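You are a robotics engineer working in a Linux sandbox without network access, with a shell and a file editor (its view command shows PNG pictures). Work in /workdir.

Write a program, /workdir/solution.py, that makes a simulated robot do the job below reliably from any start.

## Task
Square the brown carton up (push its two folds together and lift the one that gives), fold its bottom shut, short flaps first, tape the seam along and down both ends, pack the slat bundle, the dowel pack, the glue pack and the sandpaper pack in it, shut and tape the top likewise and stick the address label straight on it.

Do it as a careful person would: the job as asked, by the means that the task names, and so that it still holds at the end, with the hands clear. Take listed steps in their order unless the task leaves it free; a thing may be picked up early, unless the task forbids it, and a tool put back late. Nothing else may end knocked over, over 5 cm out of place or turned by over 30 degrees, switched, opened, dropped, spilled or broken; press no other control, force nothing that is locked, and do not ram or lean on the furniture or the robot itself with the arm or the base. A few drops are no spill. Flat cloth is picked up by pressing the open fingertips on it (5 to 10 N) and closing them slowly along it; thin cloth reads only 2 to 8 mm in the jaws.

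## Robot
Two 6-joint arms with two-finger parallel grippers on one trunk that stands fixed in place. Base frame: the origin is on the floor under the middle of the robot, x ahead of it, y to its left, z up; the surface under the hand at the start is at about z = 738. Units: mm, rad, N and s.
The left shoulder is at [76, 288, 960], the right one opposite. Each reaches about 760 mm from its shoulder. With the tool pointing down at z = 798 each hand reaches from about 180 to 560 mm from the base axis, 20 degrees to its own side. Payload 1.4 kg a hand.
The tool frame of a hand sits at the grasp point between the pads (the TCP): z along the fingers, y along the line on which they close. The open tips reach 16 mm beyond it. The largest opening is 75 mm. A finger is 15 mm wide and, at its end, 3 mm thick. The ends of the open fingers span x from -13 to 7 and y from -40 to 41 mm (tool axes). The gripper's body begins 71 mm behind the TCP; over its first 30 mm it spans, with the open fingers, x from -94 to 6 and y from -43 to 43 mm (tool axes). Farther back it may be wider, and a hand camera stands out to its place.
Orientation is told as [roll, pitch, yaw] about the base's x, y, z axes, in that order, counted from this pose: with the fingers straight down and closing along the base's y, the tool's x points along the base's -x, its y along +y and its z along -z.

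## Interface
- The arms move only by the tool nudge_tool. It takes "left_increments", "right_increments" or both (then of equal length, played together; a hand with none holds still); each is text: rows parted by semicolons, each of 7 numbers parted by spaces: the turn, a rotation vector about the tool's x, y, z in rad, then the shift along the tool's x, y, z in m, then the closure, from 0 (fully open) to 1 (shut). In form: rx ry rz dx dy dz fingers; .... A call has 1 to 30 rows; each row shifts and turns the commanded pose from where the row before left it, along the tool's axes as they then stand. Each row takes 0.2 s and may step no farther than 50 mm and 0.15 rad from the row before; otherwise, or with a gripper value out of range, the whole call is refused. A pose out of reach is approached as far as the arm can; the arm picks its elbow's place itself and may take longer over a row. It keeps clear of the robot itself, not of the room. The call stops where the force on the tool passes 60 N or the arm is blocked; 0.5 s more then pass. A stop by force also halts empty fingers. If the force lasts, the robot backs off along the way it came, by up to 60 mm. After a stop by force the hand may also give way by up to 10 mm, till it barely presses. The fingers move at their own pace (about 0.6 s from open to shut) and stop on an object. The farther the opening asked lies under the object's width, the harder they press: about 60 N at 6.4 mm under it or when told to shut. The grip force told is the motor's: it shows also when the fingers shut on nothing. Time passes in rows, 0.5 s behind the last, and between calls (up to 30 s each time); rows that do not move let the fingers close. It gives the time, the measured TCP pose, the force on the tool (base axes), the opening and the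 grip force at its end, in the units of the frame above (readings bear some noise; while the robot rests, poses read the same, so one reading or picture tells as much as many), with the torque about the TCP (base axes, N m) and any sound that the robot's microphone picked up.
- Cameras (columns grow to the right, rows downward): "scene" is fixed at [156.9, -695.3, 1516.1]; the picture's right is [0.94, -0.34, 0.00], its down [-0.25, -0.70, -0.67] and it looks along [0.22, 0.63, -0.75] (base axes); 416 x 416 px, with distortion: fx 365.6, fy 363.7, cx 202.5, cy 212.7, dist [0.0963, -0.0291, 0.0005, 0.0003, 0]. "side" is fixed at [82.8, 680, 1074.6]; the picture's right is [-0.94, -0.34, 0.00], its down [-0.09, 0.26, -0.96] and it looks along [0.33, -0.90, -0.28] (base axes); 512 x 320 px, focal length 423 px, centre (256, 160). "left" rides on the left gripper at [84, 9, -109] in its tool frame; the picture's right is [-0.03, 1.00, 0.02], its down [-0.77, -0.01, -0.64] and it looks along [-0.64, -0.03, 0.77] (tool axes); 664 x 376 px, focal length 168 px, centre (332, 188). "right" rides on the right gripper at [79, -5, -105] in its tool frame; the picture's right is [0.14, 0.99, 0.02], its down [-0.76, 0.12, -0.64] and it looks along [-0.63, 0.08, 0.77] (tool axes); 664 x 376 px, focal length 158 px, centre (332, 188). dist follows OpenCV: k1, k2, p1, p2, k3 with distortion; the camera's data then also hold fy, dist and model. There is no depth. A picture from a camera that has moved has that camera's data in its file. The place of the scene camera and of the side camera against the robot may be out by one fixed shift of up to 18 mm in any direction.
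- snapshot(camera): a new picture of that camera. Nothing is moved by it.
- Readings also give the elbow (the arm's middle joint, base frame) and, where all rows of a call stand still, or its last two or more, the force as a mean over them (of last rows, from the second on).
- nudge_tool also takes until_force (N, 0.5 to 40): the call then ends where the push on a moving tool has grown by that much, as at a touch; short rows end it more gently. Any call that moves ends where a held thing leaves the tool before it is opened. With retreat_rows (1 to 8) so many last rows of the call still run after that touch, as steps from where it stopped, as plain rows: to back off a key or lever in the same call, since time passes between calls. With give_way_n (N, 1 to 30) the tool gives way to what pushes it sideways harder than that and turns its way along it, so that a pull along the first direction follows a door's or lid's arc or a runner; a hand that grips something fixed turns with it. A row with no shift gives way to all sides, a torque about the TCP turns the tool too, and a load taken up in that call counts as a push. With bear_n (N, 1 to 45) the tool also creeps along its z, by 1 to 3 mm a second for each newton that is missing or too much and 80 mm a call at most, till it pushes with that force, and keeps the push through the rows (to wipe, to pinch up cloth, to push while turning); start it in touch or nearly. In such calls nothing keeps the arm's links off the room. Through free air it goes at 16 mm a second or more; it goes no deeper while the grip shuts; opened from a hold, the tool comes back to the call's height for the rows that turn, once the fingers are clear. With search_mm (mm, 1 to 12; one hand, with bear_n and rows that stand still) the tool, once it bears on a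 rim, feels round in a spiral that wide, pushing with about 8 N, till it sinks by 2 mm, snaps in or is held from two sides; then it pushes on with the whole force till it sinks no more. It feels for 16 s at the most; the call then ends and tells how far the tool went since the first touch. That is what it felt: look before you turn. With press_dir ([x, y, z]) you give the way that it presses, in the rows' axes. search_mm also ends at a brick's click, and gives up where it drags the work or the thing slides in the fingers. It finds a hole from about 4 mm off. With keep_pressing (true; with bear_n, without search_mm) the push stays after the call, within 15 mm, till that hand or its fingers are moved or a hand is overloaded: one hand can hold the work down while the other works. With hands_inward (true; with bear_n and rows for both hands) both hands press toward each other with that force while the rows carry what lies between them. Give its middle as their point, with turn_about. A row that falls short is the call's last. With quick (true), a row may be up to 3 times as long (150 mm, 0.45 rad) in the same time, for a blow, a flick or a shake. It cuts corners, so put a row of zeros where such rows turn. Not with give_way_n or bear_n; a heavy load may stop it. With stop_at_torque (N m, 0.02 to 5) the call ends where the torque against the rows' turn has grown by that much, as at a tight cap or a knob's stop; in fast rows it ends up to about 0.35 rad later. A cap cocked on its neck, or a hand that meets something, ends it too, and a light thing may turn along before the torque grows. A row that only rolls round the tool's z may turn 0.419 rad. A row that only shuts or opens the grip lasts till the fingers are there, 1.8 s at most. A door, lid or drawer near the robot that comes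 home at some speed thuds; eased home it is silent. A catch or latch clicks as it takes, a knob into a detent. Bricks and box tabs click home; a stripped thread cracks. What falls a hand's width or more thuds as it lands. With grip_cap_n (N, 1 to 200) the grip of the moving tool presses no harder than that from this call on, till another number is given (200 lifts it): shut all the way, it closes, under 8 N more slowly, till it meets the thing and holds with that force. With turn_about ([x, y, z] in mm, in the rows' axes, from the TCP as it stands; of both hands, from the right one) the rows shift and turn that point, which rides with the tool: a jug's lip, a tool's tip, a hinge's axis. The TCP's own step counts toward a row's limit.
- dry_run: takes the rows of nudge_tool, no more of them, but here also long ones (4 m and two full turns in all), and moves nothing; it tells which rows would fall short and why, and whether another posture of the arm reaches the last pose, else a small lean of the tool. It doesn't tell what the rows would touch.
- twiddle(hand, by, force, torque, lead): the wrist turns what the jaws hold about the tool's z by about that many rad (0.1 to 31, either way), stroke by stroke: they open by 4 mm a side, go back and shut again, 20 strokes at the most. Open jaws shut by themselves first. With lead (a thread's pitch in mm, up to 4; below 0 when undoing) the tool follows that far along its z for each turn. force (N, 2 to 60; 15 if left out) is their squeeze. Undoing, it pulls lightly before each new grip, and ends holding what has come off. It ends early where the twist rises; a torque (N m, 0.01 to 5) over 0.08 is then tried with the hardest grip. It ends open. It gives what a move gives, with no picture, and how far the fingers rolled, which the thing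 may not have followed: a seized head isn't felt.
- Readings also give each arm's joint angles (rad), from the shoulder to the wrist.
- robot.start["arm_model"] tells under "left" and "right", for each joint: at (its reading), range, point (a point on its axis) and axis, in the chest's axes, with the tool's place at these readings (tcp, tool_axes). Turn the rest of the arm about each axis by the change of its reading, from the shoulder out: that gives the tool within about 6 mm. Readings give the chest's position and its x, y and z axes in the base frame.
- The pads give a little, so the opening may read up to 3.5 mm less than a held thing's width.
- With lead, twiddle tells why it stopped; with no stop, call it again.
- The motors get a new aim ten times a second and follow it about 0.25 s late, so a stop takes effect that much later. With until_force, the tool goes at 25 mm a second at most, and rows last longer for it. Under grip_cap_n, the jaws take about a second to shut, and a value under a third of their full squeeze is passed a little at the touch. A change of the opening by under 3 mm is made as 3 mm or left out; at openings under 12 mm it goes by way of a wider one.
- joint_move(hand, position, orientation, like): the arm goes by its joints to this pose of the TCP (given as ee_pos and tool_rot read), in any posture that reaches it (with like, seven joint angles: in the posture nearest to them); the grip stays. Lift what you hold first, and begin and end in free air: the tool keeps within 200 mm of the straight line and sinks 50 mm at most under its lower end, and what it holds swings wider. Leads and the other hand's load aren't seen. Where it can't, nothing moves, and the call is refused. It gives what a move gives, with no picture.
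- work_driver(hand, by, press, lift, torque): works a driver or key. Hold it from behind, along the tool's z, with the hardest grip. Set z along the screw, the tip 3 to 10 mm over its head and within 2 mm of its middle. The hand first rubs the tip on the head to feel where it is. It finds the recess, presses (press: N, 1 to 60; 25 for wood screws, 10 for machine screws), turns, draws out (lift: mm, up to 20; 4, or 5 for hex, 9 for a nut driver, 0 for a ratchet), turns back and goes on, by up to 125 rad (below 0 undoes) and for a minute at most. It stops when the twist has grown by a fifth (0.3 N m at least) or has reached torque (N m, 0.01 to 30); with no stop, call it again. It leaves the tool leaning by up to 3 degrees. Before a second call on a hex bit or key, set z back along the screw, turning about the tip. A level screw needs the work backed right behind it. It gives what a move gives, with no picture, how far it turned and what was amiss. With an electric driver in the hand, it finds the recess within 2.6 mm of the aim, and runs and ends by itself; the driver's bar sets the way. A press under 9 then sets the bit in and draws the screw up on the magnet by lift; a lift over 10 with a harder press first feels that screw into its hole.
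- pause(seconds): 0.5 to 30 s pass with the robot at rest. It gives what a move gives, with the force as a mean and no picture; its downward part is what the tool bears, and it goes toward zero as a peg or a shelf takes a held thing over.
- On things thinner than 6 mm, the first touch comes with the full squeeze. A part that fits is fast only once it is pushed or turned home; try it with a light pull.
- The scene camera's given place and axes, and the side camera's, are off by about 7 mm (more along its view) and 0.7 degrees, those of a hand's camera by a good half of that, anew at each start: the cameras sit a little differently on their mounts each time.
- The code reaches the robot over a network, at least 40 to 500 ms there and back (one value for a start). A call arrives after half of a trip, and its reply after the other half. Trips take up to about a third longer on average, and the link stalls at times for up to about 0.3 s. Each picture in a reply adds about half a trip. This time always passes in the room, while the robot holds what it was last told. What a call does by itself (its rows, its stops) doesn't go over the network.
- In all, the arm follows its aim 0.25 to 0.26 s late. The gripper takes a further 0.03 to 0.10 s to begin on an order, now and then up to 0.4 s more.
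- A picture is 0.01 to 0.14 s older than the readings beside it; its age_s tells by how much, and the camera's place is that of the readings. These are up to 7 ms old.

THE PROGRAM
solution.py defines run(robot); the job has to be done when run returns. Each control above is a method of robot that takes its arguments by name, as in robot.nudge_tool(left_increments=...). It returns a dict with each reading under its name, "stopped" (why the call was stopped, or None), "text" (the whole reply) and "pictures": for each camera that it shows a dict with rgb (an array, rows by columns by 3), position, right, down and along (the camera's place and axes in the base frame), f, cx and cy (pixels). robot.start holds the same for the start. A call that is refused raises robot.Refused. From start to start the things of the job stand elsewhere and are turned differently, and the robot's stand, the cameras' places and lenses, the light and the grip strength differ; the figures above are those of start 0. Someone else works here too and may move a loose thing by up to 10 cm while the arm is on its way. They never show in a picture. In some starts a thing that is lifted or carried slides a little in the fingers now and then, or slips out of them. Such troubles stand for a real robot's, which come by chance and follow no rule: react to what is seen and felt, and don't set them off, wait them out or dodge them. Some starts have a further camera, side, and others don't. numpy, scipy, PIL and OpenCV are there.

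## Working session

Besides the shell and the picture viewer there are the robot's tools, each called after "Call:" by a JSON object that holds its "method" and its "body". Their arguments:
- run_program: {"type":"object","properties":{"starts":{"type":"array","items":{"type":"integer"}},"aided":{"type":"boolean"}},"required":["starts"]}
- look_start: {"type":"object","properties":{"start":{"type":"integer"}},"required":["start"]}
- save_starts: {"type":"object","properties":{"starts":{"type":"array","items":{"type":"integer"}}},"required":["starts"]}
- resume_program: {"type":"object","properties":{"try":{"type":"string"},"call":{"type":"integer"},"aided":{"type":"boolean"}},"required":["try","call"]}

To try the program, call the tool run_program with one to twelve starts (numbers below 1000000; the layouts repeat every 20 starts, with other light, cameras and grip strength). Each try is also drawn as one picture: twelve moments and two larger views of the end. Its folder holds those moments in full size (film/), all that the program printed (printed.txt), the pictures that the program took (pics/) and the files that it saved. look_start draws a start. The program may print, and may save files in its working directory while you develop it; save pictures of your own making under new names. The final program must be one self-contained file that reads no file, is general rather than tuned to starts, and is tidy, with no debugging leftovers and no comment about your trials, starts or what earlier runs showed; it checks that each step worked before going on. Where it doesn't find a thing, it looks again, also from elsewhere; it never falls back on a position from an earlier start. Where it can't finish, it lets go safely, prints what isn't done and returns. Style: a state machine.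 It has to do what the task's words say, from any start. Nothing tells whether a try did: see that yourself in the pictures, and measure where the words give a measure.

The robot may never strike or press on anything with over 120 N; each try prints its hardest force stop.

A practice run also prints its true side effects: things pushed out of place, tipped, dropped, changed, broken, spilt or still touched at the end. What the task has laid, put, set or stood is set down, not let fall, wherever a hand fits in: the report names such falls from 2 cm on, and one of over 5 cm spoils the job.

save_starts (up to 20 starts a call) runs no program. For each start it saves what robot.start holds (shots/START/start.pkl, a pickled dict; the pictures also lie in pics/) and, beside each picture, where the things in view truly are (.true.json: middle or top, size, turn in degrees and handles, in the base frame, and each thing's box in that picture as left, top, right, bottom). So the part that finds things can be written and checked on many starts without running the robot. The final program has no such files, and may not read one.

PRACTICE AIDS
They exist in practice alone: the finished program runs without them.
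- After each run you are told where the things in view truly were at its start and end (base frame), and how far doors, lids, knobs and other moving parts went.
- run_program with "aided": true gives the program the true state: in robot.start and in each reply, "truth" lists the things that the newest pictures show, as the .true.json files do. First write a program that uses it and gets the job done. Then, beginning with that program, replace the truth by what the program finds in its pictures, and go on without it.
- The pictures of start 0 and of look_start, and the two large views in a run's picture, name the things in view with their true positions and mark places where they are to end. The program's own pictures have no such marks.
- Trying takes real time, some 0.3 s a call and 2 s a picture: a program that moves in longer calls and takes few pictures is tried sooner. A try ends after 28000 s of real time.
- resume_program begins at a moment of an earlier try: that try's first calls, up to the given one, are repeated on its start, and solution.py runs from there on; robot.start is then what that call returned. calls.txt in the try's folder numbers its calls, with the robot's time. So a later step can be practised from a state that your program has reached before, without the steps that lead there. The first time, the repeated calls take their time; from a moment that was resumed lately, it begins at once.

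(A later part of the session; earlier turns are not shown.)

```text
truly, at the start (base frame, mm): brown carton middle [355.0, -125.0, 747.0], turned -74.0 degrees; slat bundle middle [339.0, 62.0, 757.0], turned 10.0 degrees; brown carton inside top [312.0, -137.0, 834.0], turned -74.0 degrees; dowel pack middle [491.0, 251.0, 761.0], turned 164.0 degrees; glue pack middle [354.0, 172.0, 762.0], turned -174.0 degrees; sandpaper pack middle [606.0, 200.0, 757.0], turned 120.0 degrees; address label middle [635.0, -484.0, 821.0], turned -101.0 degrees; brown carton front bottom flap middle [264.0, -150.0, 747.0], turned to 0.0 degrees (shut 90.0, open 0.0); brown carton left bottom flap middle [258.0, -116.0, 754.0], turned to 0.0 degrees (shut 90.0, open 0.0); brown carton left wall middle [345.0, -91.0, 754.0], turned to 2.0 degrees (shut 90.0, open 0.0); brown carton back bottom flap middle [311.0, -314.0, 757.0], turned to 0.0 degrees (shut 90.0, open 0.0); brown carton left top flap middle [431.0, -66.0, 754.0], turned to 0.0 degrees (shut 90.0, open 0.0); brown carton back wall middle [401.0, -288.0, 757.0], turned to 178.0 degrees (shut 90.0, open 0.0); brown carton front top flap middle [445.0, -99.0, 747.0], turned to 0.0 degrees (shut 90.0, open 0.0); brown carton back top flap middle [491.0, -262.0, 757.0], turned to 0.0 degrees (shut 90.0, open 0.0); red tape gun middle [425.0, -556.0, 775.0], turned 68.0 degrees
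truly, at the end (base frame, mm): brown carton middle [459.0, 26.0, 798.0], turned -70.0 degrees; slat bundle middle [407.0, 9.0, 765.0], turned 110.0 degrees; brown carton inside top [378.0, -3.0, 754.0], turned -70.0 degrees; dowel pack middle [339.0, 7.0, 767.0], turned 110.0 degrees; glue pack middle [405.0, 30.0, 793.0], turned -71.0 degrees; sandpaper pack middle [341.0, 6.0, 794.0], turned -68.0 degrees; address label middle [335.0, -15.0, 851.0], turned 20.0 degrees; red tape gun middle [413.0, -557.0, 775.0], turned 61.0 degrees; brown carton right wall middle [420.0, -119.0, 798.0], turned to 89.4 degrees (shut 90.0, open 0.0); brown carton right top flap middle [405.0, -78.0, 845.0], turned to 89.8 degrees (shut 90.0, open 0.0); brown carton left wall middle [336.0, 110.0, 798.0], turned to 89.4 degrees (shut 90.0, open 0.0); brown carton left top flap middle [351.0, 70.0, 845.0], turned to 89.8 degrees (shut 90.0, open 0.0); label feeder middle [660.0, -489.0, 783.0], turned -100.0 degrees
truly, parts that move: brown carton front bottom flap turns from 90 (shut) to 0 (open) degrees: 0 at the start, -3 to 90.6 on the way, 90 at the end; brown carton left bottom flap turns from 90 (shut) to 0 (open) degrees: 0 at the start, 0 to 160.9 on the way, 89.7 at the end; brown carton left wall turns from 90 (shut) to 0 (open) degrees: 2 at the start, 2 to 135 on the way, 89.4 at the end; brown carton back bottom flap turns from 90 (shut) to 0 (open) degrees: 0 at the start, -21 to 90.5 on the way, 90 at the end; brown carton left top flap turns from 90 (shut) to 0 (open) degrees: 0 at the start, 0 to 100.5 on the way, 89.8 at the end; brown carton back wall turns from 90 (shut) to 0 (open) degrees: 178 at the start, 45 to 178 on the way, 90.6 at the end; brown carton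 front top flap turns from 90 (shut) to 0 (open) degrees: 0 at the start, -1.9 to 90.3 on the way, 90.1 at the end; brown carton back top flap turns from 90 (shut) to 0 (open) degrees: 0 at the start, -19.2 to 90.3 on the way, 89.7 at the end
clear space: the dowel pack has moved

start 313: the program ran to its end; ended at 1955 s after 951 calls; force stops 0; side effects: none; picture: runs/106_start313/film.png
truly, at the start (base frame, mm): brown carton middle [299.0, 36.0, 735.0], turned -75.0 degrees; slat bundle middle [320.0, 224.0, 745.0], turned -179.0 degrees; brown carton inside top [256.0, 24.0, 822.0], turned -75.0 degrees; dowel pack middle [406.0, 337.0, 749.0], turned 55.0 degrees; glue pack middle [229.0, 300.0, 750.0], turned -175.0 degrees; sandpaper pack middle [494.0, 159.0, 745.0], turned -137.0 degrees; address label middle [542.0, -211.0, 808.0], turned -91.0 degrees; brown carton front bottom flap middle [209.0, 11.0, 735.0], turned to 0.0 degrees (shut 90.0, open 0.0); brown carton back bottom flap middle [254.0, -153.0, 745.0], turned to 0.0 degrees (shut 90.0, open 0.0); brown carton back wall middle [344.0, -128.0, 745.0], turned to 178.0 degrees (shut 90.0, open 0.0); brown carton left bottom flap middle [203.0, 46.0, 742.0], turned to 0.0 degrees (shut 90.0, open 0.0); brown carton left wall middle [290.0, 70.0, 742.0], turned to 2.0 degrees (shut 90.0, open 0.0); brown carton right bottom flap middle [267.0, -186.0, 738.0], turned to -0.0 degrees (shut 90.0, open 0.0); brown carton right wall middle [353.0, -162.0, 738.0], turned to 2.0 degrees (shut 90.0, open 0.0); brown carton front top flap middle [390.0, 61.0, 735.0], turned to 0.0 degrees (shut 90.0, open 0.0); brown carton back top flap middle [435.0, -103.0, 745.0],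 turned to 0.0 degrees (shut 90.0, open 0.0)
truly, at the end (base frame, mm): brown carton middle [449.0, 64.0, 785.0], turned -71.0 degrees; slat bundle middle [406.0, 62.0, 752.0], turned -72.0 degrees; brown carton inside top [367.0, 36.0, 741.0], turned -71.0 degrees; dowel pack middle [342.0, 48.0, 755.0], turned 105.0 degrees; glue pack middle [402.0, 82.0, 781.0], turned -72.0 degrees; sandpaper pack middle [344.0, 44.0, 783.0], turned -76.0 degrees; address label middle [333.0, 26.0, 838.0], turned 20.0 degrees; red tape gun middle [401.0, -426.0, 762.0], turned 33.0 degrees; brown carton left top flap middle [342.0, 109.0, 832.0], turned to 89.8 degrees (shut 90.0, open 0.0); brown carton left wall middle [328.0, 150.0, 785.0], turned to 89.3 degrees (shut 90.0, open 0.0); label feeder middle [568.0, -211.0, 771.0], turned -91.0 degrees; brown carton front top flap middle [409.0, 50.0, 836.0], turned to 90.1 degrees (shut 90.0, open 0.0); brown carton right wall middle [408.0, -80.0, 786.0], turned to 89.3 degrees (shut 90.0, open 0.0); brown carton right top flap middle [393.0, -40.0, 832.0], turned to 89.8 degrees (shut 90.0, open 0.0)
truly, parts that move: brown carton front bottom flap turns from 90 (shut) to 0 (open) degrees: 0 at the start, -3 to 90.4 on the way, 90 at the end; brown carton back bottom flap turns from 90 (shut) to 0 (open) degrees: 0 at the start, -19.8 to 90.3 on the way, 90 at the end; brown carton back wall turns from 90 (shut) to 0 (open) degrees: 178 at the start, 45 to 178 on the way, 90.7 at the end; brown carton left bottom flap turns from 90 (shut) to 0 (open) degrees: 0 at the start, -0.6 to 157.7 on the way, 89.7 at the end; brown carton left wall turns from 90 (shut) to 0 (open) degrees: 2 at the start, 2 to 135 on the way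, 89.3 at the end; brown carton right bottom flap turns from 90 (shut) to 0 (open) degrees: -0 at the start, -0.6 to 153.8 on the way, 89.7 at the end; brown carton right wall turns from 90 (shut) to 0 (open) degrees: 2 at the start, 2 to 135 on the way, 89.3 at the end; brown carton front top flap turns from 90 (shut) to 0 (open) degrees: 0 at the start, -0.3 to 90.3 on the way, 90.1 at the end

start 314: the program ran to its end; ended at 2366 s after 1137 calls; force stops 0; side effects: none; picture: runs/106_start314/film.png
truly, at the start (base frame, mm): brown carton middle [249.0, -142.0, 735.0], turned -121.0 degrees; slat bundle middle [428.0, 175.0, 745.0], turned 142.0 degrees; brown carton inside top [211.0, -120.0, 822.0], turned -121.0 degrees; dowel pack middle [444.0, -17.0, 749.0], turned -74.0 degrees; glue pack middle [581.0, -81.0, 750.0], turned -62.0 degrees; sandpaper pack middle [413.0, -267.0, 745.0], turned -138.0 degrees; address label middle [254.0, -546.0, 809.0], turned -121.0 degrees; brown carton back top flap middle [244.0, -336.0, 745.0], turned to 0.0 degrees (shut 90.0, open 0.0); brown carton left bottom flap middle [190.0, -66.0, 742.0], turned to 0.0 degrees (shut 90.0, open 0.0); brown carton left wall middle [267.0, -112.0, 742.0], turned to 2.0 degrees (shut 90.0, open 0.0); brown carton front top flap middle [330.0, -190.0, 735.0], turned to 0.0 degrees (shut 90.0, open 0.0); brown carton front bottom flap middle [168.0, -95.0, 735.0], turned to 0.0 degrees (shut 90.0, open 0.0); carton leaflet middle [605.0, -393.0, 866.0], turned -121.0 degrees; label feeder middle [277.0, -559.0, 771.0], turned -121.0 degrees; brown carton left top flap middle [345.0, -158.0, 742.0], turned to 0.0 degrees (shut 90.0, open 0.0);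 brown carton back wall middle [163.0, -289.0, 745.0], turned to 178.0 degrees (shut 90.0, open 0.0)
truly, at the end (base frame, mm): brown carton middle [468.0, -27.0, 786.0], turned -99.0 degrees; slat bundle middle [414.0, -5.0, 753.0], turned -99.0 degrees; brown carton inside top [382.0, -13.0, 741.0], turned -99.0 degrees; dowel pack middle [345.0, -31.0, 755.0], turned 82.0 degrees; glue pack middle [415.0, -21.0, 781.0], turned -99.0 degrees; sandpaper pack middle [350.0, -9.0, 781.0], turned 82.0 degrees; address label middle [344.0, -6.0, 839.0], turned -10.0 degrees; label feeder middle [279.0, -560.0, 771.0], turned -121.0 degrees; carton leaflet middle [605.0, -393.0, 866.0], turned -121.0 degrees; brown carton right wall middle [363.0, -134.0, 786.0], turned to 89.8 degrees (shut 90.0, open 0.0); brown carton right top flap middle [370.0, -91.0, 833.0], turned to 89.9 degrees (shut 90.0, open 0.0); brown carton left wall middle [400.0, 107.0, 786.0], turned to 89.8 degrees (shut 90.0, open 0.0); brown carton left top flap middle [394.0, 64.0, 833.0], turned to 89.9 degrees (shut 90.0, open 0.0)
truly, parts that move: brown carton back top flap turns from 90 (shut) to 0 (open) degrees: 0 at the start, -18.8 to 90.3 on the way, 90.1 at the end; brown carton left bottom flap turns from 90 (shut) to 0 (open) degrees: 0 at the start, -0.2 to 127.6 on the way, 89.7 at the end; brown carton left wall turns from 90 (shut) to 0 (open) degrees: 2 at the start, 2 to 135 on the way, 89.8 at the end; brown carton front top flap turns from 90 (shut) to 0 (open) degrees: 0 at the start, -1.3 to 90.3 on the way, 90.1 at the end; brown carton front bottom flap turns from 90 (shut) to 0 (open) degrees: 0 at the start, -2.1 to 90.3 on the way, 90 at the end; brown carton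 left top flap turns from 90 (shut) to 0 (open) degrees: 0 at the start, 0 to 99.5 on the way, 89.9 at the end; brown carton back wall turns from 90 (shut) to 0 (open) degrees: 178 at the start, 45 to 178 on the way, 90.2 at the end; brown carton back bottom flap turns from 90 (shut) to 0 (open) degrees: 0 at the start, -22.6 to 90.3 on the way, 90 at the end
return gun: the move ended early: out of reach

start 315: the program ran to its end; ended at 1985 s after 969 calls; force stops 0; side effects: none; picture: runs/106_start315/film.png
truly, at the start (base frame, mm): brown carton middle [359.0, -124.0, 743.0], turned -95.0 degrees; slat bundle middle [432.0, 63.0, 753.0], turned 157.0 degrees; brown carton inside top [314.0, -120.0, 829.0], turned -95.0 degrees; dowel pack middle [409.0, 261.0, 758.0], turned -146.0 degrees; glue pack middle [562.0, 162.0, 759.0], turned -159.0 degrees; sandpaper pack middle [557.0, -165.0, 754.0], turned 106.0 degrees; address label middle [516.0, -497.0, 816.0], turned -103.0 degrees; brown carton back wall middle [343.0, -293.0, 753.0], turned to 178.0 degrees (shut 90.0, open 0.0); brown carton back bottom flap middle [249.0, -285.0, 753.0], turned to 0.0 degrees (shut 90.0, open 0.0); brown carton back top flap middle [436.0, -302.0, 753.0], turned to 0.0 degrees (shut 90.0, open 0.0); brown carton front bottom flap middle [265.0, -116.0, 743.0], turned to 0.0 degrees (shut 90.0, open 0.0); brown carton left wall middle [362.0, -89.0, 750.0], turned to 2.0 degrees (shut 90.0, open 0.0); brown carton left bottom flap middle [272.0, -81.0, 750.0], turned to 0.0 degrees (shut 90.0, open 0.0); brown carton front top flap middle [452.0, -133.0, 743.0], turned to 0.0 degrees (shut 90.0, open 0.0); brown carton left top flap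 middle [451.0, -97.0, 750.0], turned to 0.0 degrees (shut 90.0, open 0.0); red tape gun middle [297.0, -519.0, 770.0], turned 33.0 degrees
truly, at the end (base frame, mm): brown carton middle [462.0, 25.0, 793.0], turned -70.0 degrees; slat bundle middle [413.0, 9.0, 760.0], turned -70.0 degrees; brown carton inside top [380.0, -5.0, 749.0], turned -70.0 degrees; dowel pack middle [345.0, 0.0, 764.0], turned 109.0 degrees; glue pack middle [406.0, 26.0, 790.0], turned -71.0 degrees; sandpaper pack middle [354.0, -25.0, 792.0], turned 110.0 degrees; address label middle [347.0, -14.0, 846.0], turned 20.0 degrees; red tape gun middle [296.0, -528.0, 770.0], turned 33.0 degrees; label feeder middle [541.0, -503.0, 778.0], turned -104.0 degrees; brown carton right wall middle [422.0, -121.0, 793.0], turned to 89.3 degrees (shut 90.0, open 0.0); brown carton right top flap middle [407.0, -80.0, 840.0], turned to 89.9 degrees (shut 90.0, open 0.0); brown carton left wall middle [339.0, 108.0, 793.0], turned to 89.3 degrees (shut 90.0, open 0.0); brown carton left top flap middle [354.0, 68.0, 840.0], turned to 89.9 degrees (shut 90.0, open 0.0)
truly, parts that move: brown carton back wall turns from 90 (shut) to 0 (open) degrees: 178 at the start, 45 to 178 on the way, 90.7 at the end; brown carton back bottom flap turns from 90 (shut) to 0 (open) degrees: 0 at the start, -22.4 to 90.4 on the way, 90 at the end; brown carton back top flap turns from 90 (shut) to 0 (open) degrees: 0 at the start, -20.9 to 90.3 on the way, 90.1 at the end; brown carton front bottom flap turns from 90 (shut) to 0 (open) degrees: 0 at the start, -3.1 to 90.5 on the way, 90 at the end; brown carton left wall turns from 90 (shut) to 0 (open) degrees: 2 at the start, 2 to 135 on the way, 89.3 at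 the end; brown carton left bottom flap turns from 90 (shut) to 0 (open) degrees: 0 at the start, 0 to 159.4 on the way, 89.7 at the end; brown carton front top flap turns from 90 (shut) to 0 (open) degrees: 0 at the start, -1 to 90.3 on the way, 90.1 at the end; brown carton left top flap turns from 90 (shut) to 0 (open) degrees: 0 at the start, 0 to 100.9 on the way, 89.9 at the end

start 316: the program ran to its end; ended at 2142 s after 1098 calls; force stops 0; side effects: none; picture: runs/106_start316/film.png
truly, at the start (base frame, mm): brown carton middle [458.0, 64.0, 751.0], turned -84.0 degrees; slat bundle middle [666.0, 217.0, 761.0], turned 110.0 degrees; brown carton inside top [413.0, 60.0, 838.0], turned -84.0 degrees; dowel pack middle [344.0, 250.0, 764.0], turned -29.0 degrees; glue pack middle [313.0, 464.0, 765.0], turned 139.0 degrees; sandpaper pack middle [551.0, 298.0, 761.0], turned 119.0 degrees; address label middle [631.0, -311.0, 824.0], turned -101.0 degrees; brown carton back bottom flap middle [381.0, -114.0, 761.0], turned to 0.0 degrees (shut 90.0, open 0.0); brown carton left bottom flap middle [365.0, 90.0, 758.0], turned to 0.0 degrees (shut 90.0, open 0.0); brown carton front bottom flap middle [364.0, 55.0, 751.0], turned to 0.0 degrees (shut 90.0, open 0.0); brown carton left wall middle [454.0, 99.0, 758.0], turned to 2.0 degrees (shut 90.0, open 0.0); brown carton back wall middle [474.0, -105.0, 761.0], turned to 178.0 degrees (shut 90.0, open 0.0); brown carton left top flap middle [544.0, 108.0, 758.0], turned to 0.0 degrees (shut 90.0, open 0.0); brown carton front top flap middle [551.0, 73.0, 751.0], turned to 0.0 degrees (shut 90.0, open 0.0); brown carton back top flap middle [568.0, -96.0, 761.0],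 turned to 0.0 degrees (shut 90.0, open 0.0); red tape gun middle [417.0, -335.0, 778.0], turned -16.0 degrees
truly, at the end (base frame, mm): brown carton middle [460.0, 25.0, 802.0], turned -70.0 degrees; slat bundle middle [408.0, 16.0, 768.0], turned -71.0 degrees; brown carton inside top [379.0, -5.0, 757.0], turned -70.0 degrees; dowel pack middle [342.0, 2.0, 770.0], turned 108.0 degrees; glue pack middle [405.0, 18.0, 796.0], turned -71.0 degrees; sandpaper pack middle [342.0, 6.0, 797.0], turned -72.0 degrees; address label middle [344.0, -18.0, 854.0], turned 21.0 degrees; red tape gun middle [416.0, -335.0, 778.0], turned -21.0 degrees; brown carton right wall middle [422.0, -120.0, 802.0], turned to 89.2 degrees (shut 90.0, open 0.0); brown carton right top flap middle [406.0, -80.0, 848.0], turned to 89.9 degrees (shut 90.0, open 0.0); brown carton left wall middle [337.0, 108.0, 802.0], turned to 89.2 degrees (shut 90.0, open 0.0); brown carton left top flap middle [352.0, 68.0, 848.0], turned to 89.9 degrees (shut 90.0, open 0.0); label feeder middle [657.0, -316.0, 787.0], turned -101.0 degrees
truly, parts that move: brown carton back bottom flap turns from 90 (shut) to 0 (open) degrees: 0 at the start, -17.4 to 90.5 on the way, 90 at the end; brown carton left bottom flap turns from 90 (shut) to 0 (open) degrees: 0 at the start, 0 to 159.4 on the way, 89.7 at the end; brown carton front bottom flap turns from 90 (shut) to 0 (open) degrees: 0 at the start, -2.1 to 90.5 on the way, 90 at the end; brown carton left wall turns from 90 (shut) to 0 (open) degrees: 2 at the start, 2 to 135 on the way, 89.2 at the end; brown carton back wall turns from 90 (shut) to 0 (open) degrees: 178 at the start, 45 to 178 on the way, 90.8 at the end; brown carton left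 top flap turns from 90 (shut) to 0 (open) degrees: 0 at the start, 0 to 112.4 on the way, 89.9 at the end; brown carton front top flap turns from 90 (shut) to 0 (open) degrees: 0 at the start, -2 to 90.3 on the way, 90.1 at the end; brown carton back top flap turns from 90 (shut) to 0 (open) degrees: 0 at the start, -18.2 to 90.3 on the way, 90.1 at the end
Not done: a strip of tape has a gap.

start 317: the program ran to its end; ended at 2171 s after 1055 calls; force stops 0; side effects: none; picture: runs/106_start317/film.png
truly, at the start (base frame, mm): brown carton middle [328.0, -127.0, 739.0], turned -101.0 degrees; slat bundle middle [381.0, 73.0, 749.0], turned -28.0 degrees; brown carton inside top [284.0, -119.0, 825.0], turned -101.0 degrees; dowel pack middle [304.0, 264.0, 753.0], turned 119.0 degrees; glue pack middle [447.0, 251.0, 754.0], turned 8.0 degrees; sandpaper pack middle [579.0, -128.0, 749.0], turned 39.0 degrees; address label middle [467.0, -507.0, 812.0], turned -101.0 degrees; brown carton left wall middle [334.0, -93.0, 746.0], turned to 2.0 degrees (shut 90.0, open 0.0); brown carton left bottom flap middle [246.0, -76.0, 746.0], turned to 0.0 degrees (shut 90.0, open 0.0); brown carton front bottom flap middle [236.0, -109.0, 739.0], turned to 0.0 degrees (shut 90.0, open 0.0); brown carton back wall middle [295.0, -294.0, 749.0], turned to 178.0 degrees (shut 90.0, open 0.0); brown carton left top flap middle [423.0, -110.0, 746.0], turned to 0.0 degrees (shut 90.0, open 0.0); brown carton back bottom flap middle [203.0, -276.0, 749.0], turned to 0.0 degrees (shut 90.0, open 0.0); brown carton front top flap middle [420.0, -146.0, 739.0], turned to 0.0 degrees (shut 90.0, open 0.0); brown carton back top flap middle [387.0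, -312.0, 749.0], turned to 0.0 degrees (shut 90.0, open 0.0)
truly, at the end (base frame, mm): brown carton middle [457.0, 28.0, 789.0], turned -68.0 degrees; slat bundle middle [405.0, 16.0, 756.0], turned 112.0 degrees; brown carton inside top [376.0, -5.0, 745.0], turned -68.0 degrees; dowel pack middle [338.0, 3.0, 759.0], turned 114.0 degrees; glue pack middle [403.0, 32.0, 785.0], turned 112.0 degrees; sandpaper pack middle [349.0, -17.0, 786.0], turned 114.0 degrees; address label middle [345.0, -19.0, 842.0], turned 22.0 degrees; label feeder middle [492.0, -512.0, 774.0], turned -101.0 degrees; red tape gun middle [259.0, -554.0, 766.0], turned -12.0 degrees; brown carton right wall middle [422.0, -117.0, 789.0], turned to 89.9 degrees (shut 90.0, open 0.0); brown carton left wall middle [330.0, 108.0, 789.0], turned to 89.9 degrees (shut 90.0, open 0.0); brown carton right top flap middle [406.0, -77.0, 836.0], turned to 89.8 degrees (shut 90.0, open 0.0); brown carton left top flap middle [346.0, 68.0, 836.0], turned to 89.8 degrees (shut 90.0, open 0.0)
truly, parts that move: brown carton left wall turns from 90 (shut) to 0 (open) degrees: 2 at the start, 2 to 135 on the way, 89.9 at the end; brown carton left bottom flap turns from 90 (shut) to 0 (open) degrees: 0 at the start, 0 to 157 on the way, 89.7 at the end; brown carton front bottom flap turns from 90 (shut) to 0 (open) degrees: 0 at the start, -1.7 to 90.4 on the way, 90 at the end; brown carton back wall turns from 90 (shut) to 0 (open) degrees: 178 at the start, 45 to 178 on the way, 90.1 at the end; brown carton left top flap turns from 90 (shut) to 0 (open) degrees: 0 at the start, 0 to 101.2 on the way, 89.8 at the end; brown carton back bottom flap turns from 90 (shut) to 0 (open) degrees: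 0 at the start, -20.9 to 90.4 on the way, 90 at the end; brown carton front top flap turns from 90 (shut) to 0 (open) degrees: 0 at the start, -1.5 to 90.3 on the way, 90.1 at the end; brown carton back top flap turns from 90 (shut) to 0 (open) degrees: 0 at the start, -15.6 to 90.3 on the way, 90 at the end
```

```bash
cd /workdir/dev; cat vt.py; cat vt2.py; cat vt3.py; ls ../runs/106_start316/pics | wc -l; ls ../runs | tail -26
```

```text
"""vt.py RUN : the tape-check pictures of clean runs"""
import sys,glob,os,json,numpy as np,cv2,importlib.util
sp=importlib.util.spec_from_file_location('s','/workdir/solution.py'); S=importlib.util.module_from_spec(sp); sp.loader.exec_module(S)
N=len(S.UP_THE_WALL+S.ALONG_THE_TOP)
def checks(d):
    pics=sorted((int(os.path.basename(p).split('_')[0]),p) for p in glob.glob(d+'/pics/*.png'))
    out=[]
    for k in range(1,len(pics)-3):
        gap=pics[k][0]-pics[k-1][0]
        j=json.load(open(pics[k-1][1][:-3]+'json'))
        seq=''.join(os.path.basename(p).split('_')[1][0] for _,p in pics[k-4:k+4])
        if gap>=N+4 and seq[:7]=='lrlrlrr' and pics[k-1][0]-pics[k-4][0]<=5: out.append((gap,pics[k][1],pics[k+1][1],pics[k+2][1]))
        elif gap>=N+4 and seq[:4]=='lrlr' and pics[k-1][0]-pics[k-4][0]<=5: print('  odd',d[-3:],pics[k][0],gap,seq)
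    return out
if __name__=='__main__':
    print(N)
    for d in sorted(glob.glob(f'/workdir/runs/{sys.argv[1]}_start*')):
        print(d[-3:],[(g,os.path.basename(c)) for g,a,b,c in checks(d)])
from vt import *
rows=[]
for d in sorted(glob.glob(f'/workdir/runs/{sys.argv[1]}_start*')):
    cs=checks(d)[-4:]; ims=[]
    for (g,a,b,c),nm in zip(cs,('bottom 1','bottom 2','top 1','top 2')):
        im=cv2.imread(c)[188-105:188+95,332-110:332+110]
        im=np.uint8(255*(np.clip(im/np.percentile(im,98),0,1))**.7)
        cv2.putText(im,f"{d[-3:]} {nm}",(3,13),0,.45,(0,255,255),1); ims.append(im)
    rows.append(np.hstack(ims))
h=len(rows)//2
cv2.imwrite('/workdir/pics/tape103.png',np.hstack([np.vstack(rows[:h]),np.zeros((200*h,10,3),np.uint8),np.vstack(rows[h:])]))
ims=[]
for d in sorted(glob.glob(f'/workdir/runs/{sys.argv[1]}_start*')):
    im=cv2.imread(sorted(glob.glob(d+'/film/11_*.png'))[0]); im=cv2.resize(im,(416,416)); cv2.putText(im,d[-3:],(3,16),0,.6,(0,255,255),2); ims.append(im)
cv2.imwrite('/workdir/pics/end103.png',np.vstack([np.hstack(ims[i:i+4]) for i in range(0,12,4)]))
from vt import *
def crop(p,P,w,h,z=1):
    j=json.load(open(p[:-3]+'json')); d=np.array(P)-j['position']; a=d@j['along']
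    c=(float(j['cx']+j['f']*(d@j['right'])/a),float(j['cy']+j['f']*(d@j['down'])/a))
    im=cv2.resize(cv2.getRectSubPix(cv2.imread(p),(int(w/z),int(h/z)),c),(w,h),interpolation=cv2.INTER_CUBIC)
    return np.uint8(255*(np.clip(im/np.percentile(im,98),0,1))**.7), -d[2]/np.linalg.norm(d)
C={'260':(376,-6),'261':(394,8),'265':(369,38),'268':(376,4),'269':(394,-4),'270':(379,-10),'272':(378,0),'273':(365,40),'274':(388,-9),'275':(378,-8),'277':(376,-4),'279':(366,-12)}
rows=[]
for d in sorted(glob.glob('/workdir/runs/103_start*')):
    cs=checks(d)[-4:]; ims=[]
    for k,nm,z in ((1,'bottom',930),(3,'top',845)):
        im,_=max((crop(p,(*C[d[-3:]],z),280,240,1.2) for p in cs[k][1:3]),key=lambda t:t[1])
        cv2.putText(im,f"{d[-3:]} {nm}",(3,13),0,.45,(0,255,255),1); ims.append(im)
    rows.append(np.hstack(ims))
cv2.imwrite('/workdir/pics/seam103.png',np.vstack([np.hstack(rows[i:i+3]) for i in range(0,12,3)]))
rows=[]
for s in ('265','272'):
    d=f'/workdir/runs/103_start{s}'; cs=checks(d); n=lambda p:int(os.path.basename(p).split('_')[0])
    ps=sorted((p for p in glob.glob(d+'/pics/*.png') if n(cs[1][3])+60<n(p)<n(cs[2][3])-90),key=n)
    ims=[]
    for p in ps:
        j=json.load(open(p[:-3]+'json')); v=np.array((*C[s],780.))-j['position']
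        if v@j['along']/np.linalg.norm(v)>.6 and -v[2]/np.linalg.norm(v)>.88:
            im,_=crop(p,(*C[s],780),240,220,1.3); cv2.putText(im,s+' '+os.path.basename(p)[:-4],(3,13),0,.45,(0,255,255),1); ims.append(im)
    print(s,len(ps),len(ims)); ims=[ims[int(i)] for i in np.linspace(0,len(ims)-1,14)]
    rows+= [np.hstack(ims[:7]),np.hstack(ims[7:])]
cv2.imwrite('/workdir/pics/packs103.png',np.vstack(rows))
532
103_start277
103_start279
104_start280
104_start282
104_start283
104_start284
104_start286
104_start287
104_start289
104_start291
104_start294
104_start296
104_start298
104_start299
106_start300
106_start301
106_start305
106_start308
106_start309
106_start310
106_start311
106_start313
106_start314
106_start315
106_start316
106_start317
```

```bash
cd /workdir/dev; sed -i "s#'/workdir/pics/tape103.png'#f'/workdir/pics/tape{sys.argv[1]}.png'#; s#'/workdir/pics/end103.png'#f'/workdir/pics/end{sys.argv[1]}.png'#" vt2.py; python3 vt.py 106; python3 vt2.py 106
```

```text
14
300 [(26, '571_right.png'), (26, '653_right.png'), (25, '980_right.png'), (26, '1061_right.png')]
301 [(25, '462_right.png'), (25, '547_right.png'), (25, '889_right.png'), (25, '972_right.png')]
305 [(26, '442_right.png'), (26, '525_right.png'), (26, '897_right.png'), (26, '980_right.png')]
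308 [(26, '460_right.png'), (26, '545_right.png'), (25, '891_right.png'), (25, '973_right.png')]
309 [(26, '481_right.png'), (25, '564_right.png'), (26, '889_right.png'), (25, '969_right.png')]
310 [(26, '510_right.png'), (26, '592_right.png'), (26, '942_right.png'), (25, '1024_right.png')]
311 [(26, '509_right.png'), (26, '591_right.png'), (25, '920_right.png'), (24, '1000_right.png')]
313 [(26, '462_right.png'), (26, '545_right.png'), (25, '887_right.png'), (25, '970_right.png')]
314 [(25, '574_right.png'), (25, '656_right.png'), (25, '997_right.png'), (24, '1076_right.png')]
315 [(26, '501_right.png'), (25, '584_right.png'), (25, '908_right.png'), (26, '990_right.png')]
316 [(25, '441_right.png'), (25, '527_right.png'), (24, '857_right.png'), (24, '910_right.png'), (24, '964_right.png'), (24, '1017_right.png'), (24, '1100_right.png')]
317 [(26, '522_right.png'), (26, '570_right.png'), (25, '652_right.png'), (25, '976_right.png'), (25, '1058_right.png')]
```

View /workdir/pics/tape106.png

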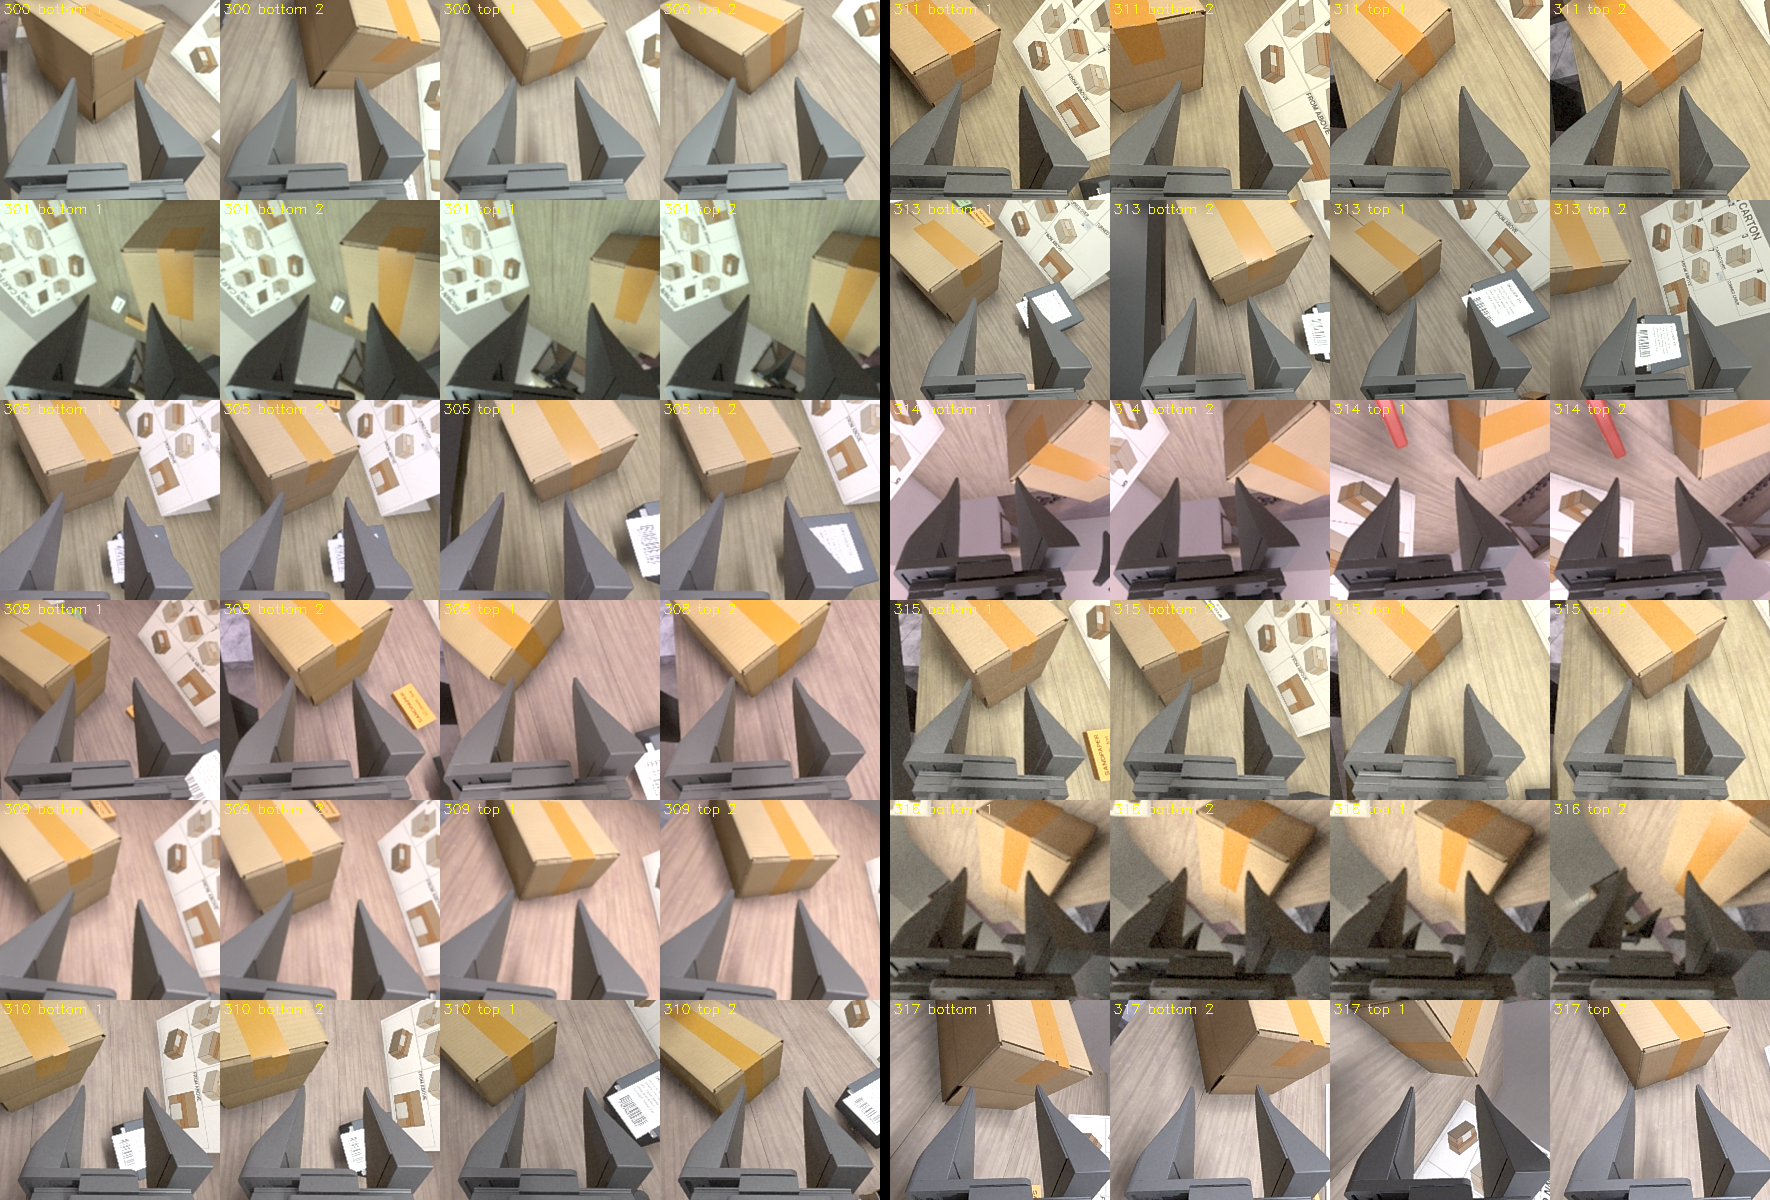

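View /workdir/pics/end106.png

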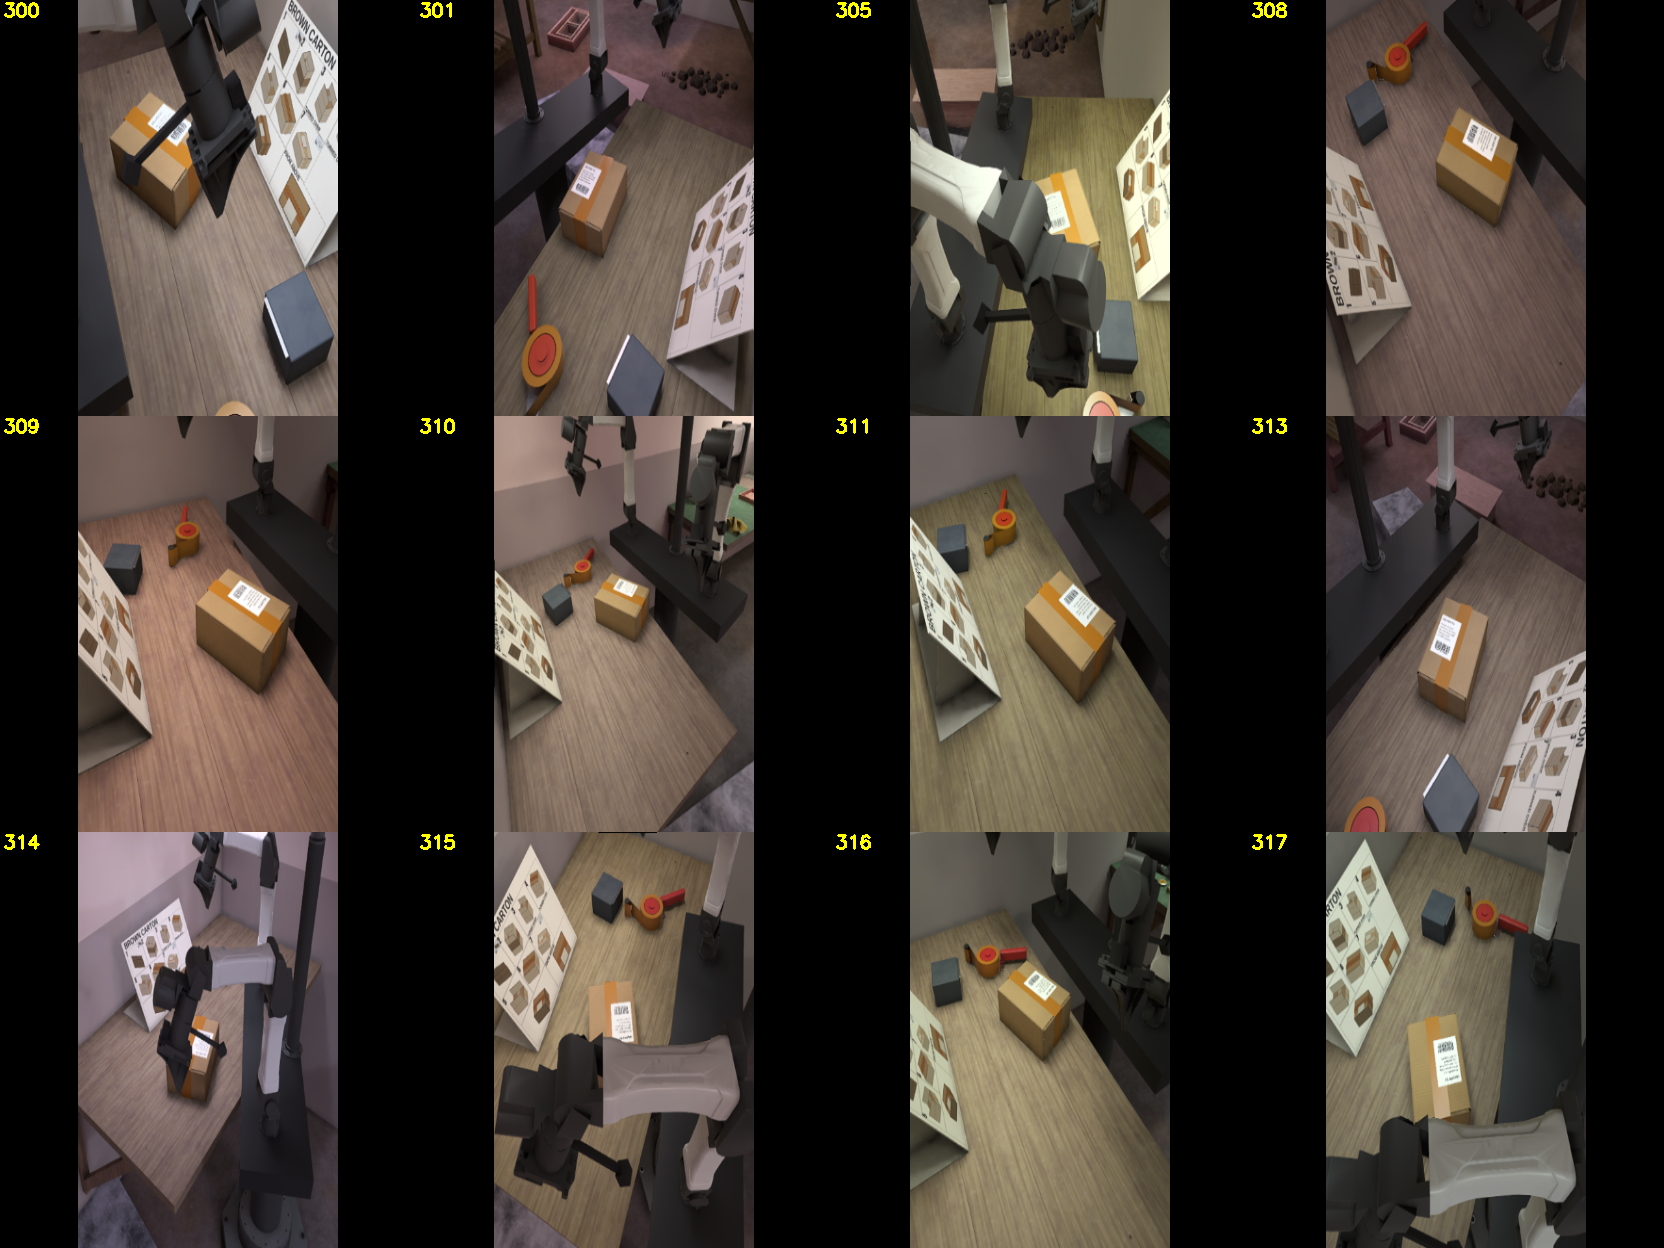

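```bash
cd /workdir/dev; ls ../runs/106_start316/pics/*.png | xargs -n1 basename | sort -n | awk -F_ '($1>=436&&$1<=446)||($1>=522&&$1<=532)||($1>=852&&$1<=866)||($1>=1010&&$1<=1026)||($1>=1094&&$1<=1106)' | tr '\n' ' '; cat ps.py; cat rv.py
```

```text
437_left.png 439_right.png 441_right.png 443_right.png 446_right.png 523_left.png 525_right.png 527_right.png 529_right.png 531_right.png 853_left.png 855_right.png 857_right.png 859_right.png 863_right.png 865_right.png 1012_left.png 1015_right.png 1017_right.png 1019_right.png 1022_right.png 1096_left.png 1098_right.png 1100_right.png 1102_right.png 1104_right.png 1106_right.png """ps.py cols width RUN name name ... RUN name... : sheet of a run's own pictures"""
import sys,glob,cv2,numpy as np
cols,w=int(sys.argv[1]),int(sys.argv[2]); ims=[]
for a in sys.argv[3:]:
    if 'start' in a: d='/workdir/runs/'+a; continue
    p=glob.glob(f'{d}/film/{a[1:]}_*')[0] if a[0]=='f' else glob.glob(f'{d}/pics/{int(a):03d}_*.png')[0]
    im=cv2.imread(p); im=cv2.resize(im,(w,w*376//664),interpolation=cv2.INTER_AREA); im=np.uint8(255*(np.clip(im/np.percentile(im,99),0,1))**.75)
    cv2.putText(im,d[-3:]+' '+p.split('/')[-1][:-4],(3,14),0,.45,(0,255,255),1); ims.append(im)
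while len(ims)%cols: ims.append(0*ims[0])
cv2.imwrite('/workdir/pics/z.png',np.vstack([np.hstack(ims[i:i+cols]) for i in range(0,len(ims),cols)]))
"""views of a clean run, rebuilt from its pics: V=rebuilt('104_start291') -> {n:View}; surveyed(run) -> job after take_stock"""
from lk import *
import json
def rebuilt(run):
    st=pickle.load(open('/workdir/shots/%s/start.pkl'%run[9:],'rb')); a=Arms(type('R',(),dict(start=st))())
    cam=lambda p:frame(p['position'],Rotation.from_matrix(np.column_stack([p[k] for k in('right','down','along')])).as_matrix())
    mount={h:inverse(a.read_pose(h))@cam(st['pictures'][h]) for h in HANDS}; P={}
    for f in glob.glob('/workdir/runs/%s/pics/*.json'%run):
        n,h=os.path.basename(f)[:-5].split('_')
        if h in HANDS: p=json.load(open(f)); T=cam(p)@inverse(mount[h]); P[int(n),h]=(p,f,T,joints_for(h,T)[0])
    def view(n,opening=0.):
        h=[k[1] for k in P if k[0]==n][0]; p,f,T,q=P[n,h]; o=min((k for k in P if k[1]!=h),key=lambda k:abs(k[0]-n))
        v=View(h,dict(p,rgb=cv2.imread(f[:-4]+'png')[...,::-1]),T,{h:q,o[1]:P[o][3]},{k:opening for k in HANDS}); v.n=n; return v
    return view,sorted(k[0] for k in P if k[0]),st
def surveyed(run,rounds=1):
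    view,ns,st=rebuilt(run); job=Job(type('R',(),dict(start=st))()); f='/tmp/dbg/%s_%d.pkl'%(run,rounds)
    if os.path.exists(f): job.arms.errors,job.table,job.floor,job.things,job.carton=pickle.load(open(f,'rb')); job.last_seen=job.carton
    else:
        job.take_stock([view(n) for n in ns[:18*rounds]]); pickle.dump((job.arms.errors,job.table,job.floor,job.things,job.carton),open(f,'wb'))
    return job,view,ns
if __name__=='__main__':
    np.set_printoptions(precision=1,suppress=True,linewidth=170)
    job,view,ns=surveyed(sys.argv[1],int(sys.argv[2])); print(sys.argv[1],'floor %.1f'%job.floor,show(job.carton))
    for h in HANDS: e=job.arms.errors[h]; print(h,np.degrees(e[:6]),e[6:9],np.degrees(e[9:12]),e[12:])
    for t in job.things.values(): print(t.name,xyy(t.pose),t.half,'%.2f'%t.clarity)
```

Call:
{"method": "save_starts", "body": {"starts": [316,317]}}

```text
shots/316: start.pkl, pics/000_scene.true.json, pics/000_right.true.json, pics/000_left.true.json, pics/000_side.true.json
shots/317: start.pkl, pics/000_scene.true.json, pics/000_right.true.json, pics/000_left.true.json, pics/000_side.true.json
```

```bash
cd /workdir/dev; python3 ps.py 3 580 106_start316 441 527 525 857 1015 1017 1019 1098 1100 106_start317 522 524 570 2>&1 | tail -1; ls ../runs/106_start317/pics | grep -E '^(51|52|56|57).*png' | tr '\n' ' '; sed -n 1,60p sight.py
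```

```text
518_left.png 520_right.png 522_right.png 524_right.png 527_right.png 566_left.png 568_right.png 570_right.png 575_left.png 576_right.png 

# ---------------------------------------------------------------- the arms' and cameras' errors
JOINT_FLEX = np.radians([0, 0.05, 0.04, 0.4, 0.95, 0.7])      # per N m of the arm's own weight
ERROR_SPREAD = np.r_[np.radians([0.5, 0.6, 0.5, 2.5, 2, 2.5]), [3] * 3, [0.005] * 3, [1.5] * 3]
WRIST_PLAY = rad(0.3)                   # by which each single view may be turned besides
MIDDLE_POSTURE = vec(0, 0.42, 2.0, 0.72, 1.57, 0)


def error_modes(hand):
    """Errors of the joints, of the camera's place and turn, and of the arm's foot. They cancel at the tool in mid reach."""
    modes = np.diag(ERROR_SPREAD)
    modes[12:, :6] = -1000 * jacobian(hand, MIDDLE_POSTURE, (0, 0, 0))[:3] * ERROR_SPREAD[:6]
    return modes


def weight_torques(q):
    def energy(q):
        heights = np.r_[arm_points("right", q)[:, 2], apply(tool_pose("right", q), (-35, 0, -110))[2]]
        return 9.81e-3 * heights @ (0.6, 1.05, 0.675, 0.585, 0.75)
    return (energy(q) - np.array([energy(q + 1e-4 * e) for e in np.eye(6)])) / 1e-4


def sag(q, allowed_for=weight_torques(MIDDLE_POSTURE)):
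    """How far the links bend under their weight, unseen by the motors."""
    return JOINT_FLEX * (weight_torques(q) - allowed_for)


class View:
    """A picture from a hand's camera. Its colours are logarithms, so that shade leaves their differences alone."""

    def __init__(self, hand, picture, tool, joints, openings):
        self.hand, self.image, self.f = hand, np.log(np.float32(picture["rgb"]) + 8), picture["f"]
        self.centre = vec(picture["cx"], picture["cy"]) - 0.5
        axes = Rotation.from_matrix(np.column_stack([picture[k] for k in ("right", "down", "along")])).as_matrix()
        self.mount = inverse(tool) @ frame(picture["position"], axes)
        self.joints, self.openings = joints, openings

    def pose_with(self, errors):
        e = errors[self.hand]
        return frame(e[12:]) @ tool_pose(self.hand, self.joints[self.hand] + e[:6]) @ self.mount @ frame(e[6:9], from_rotvec(e[9:12]))

    def place(self, errors, carried={}):
        """Sets the camera's true pose and marks the pixels that the robot doesn't hide."""
        self.pose = self.pose_with(errors)
        balls = np.vstack([arm_balls(h, self.joints[h] + errors[h][:6], self.openings[h] + 16, carried.get(h, NO_BALLS))[0]
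                           + (*errors[h][12:], 0) for h in HANDS])
        rows, columns = self.image.shape[:2]
        rays = self.rays(np.stack(np.meshgrid(np.arange(1.5, columns, 4), np.arange(1.5, rows, 4)), -1))
        rays /= np.linalg.norm(rays, axis=-1, keepdims=True)
        toward = apply(inverse(self.pose), balls[:, :3])
        distance = np.linalg.norm(toward, axis=1)
        radius = balls[:, 3] + 3 + 0.03 * distance
        clear = distance > radius + 25
        hidden = (rays @ toward[clear].T > np.sqrt(distance[clear] ** 2 - radius[clear] ** 2)).any(-1)
        if self.pose[2, 3] > 900 or self.pose[0, 3] > 170:
            plate = first_hit(self.pose[:3, 3], rays.reshape(-1, 3) @ self.pose[:3, :3].T, frame([(0, 0, 825)]), vec((170, 445, 65)))
            hidden |= np.isfinite(plate).reshape(hidden.shape)
        self.free = cv2.resize(np.uint8(~hidden), (columns, rows), interpolation=cv2.INTER_NEAREST)
        return self
```

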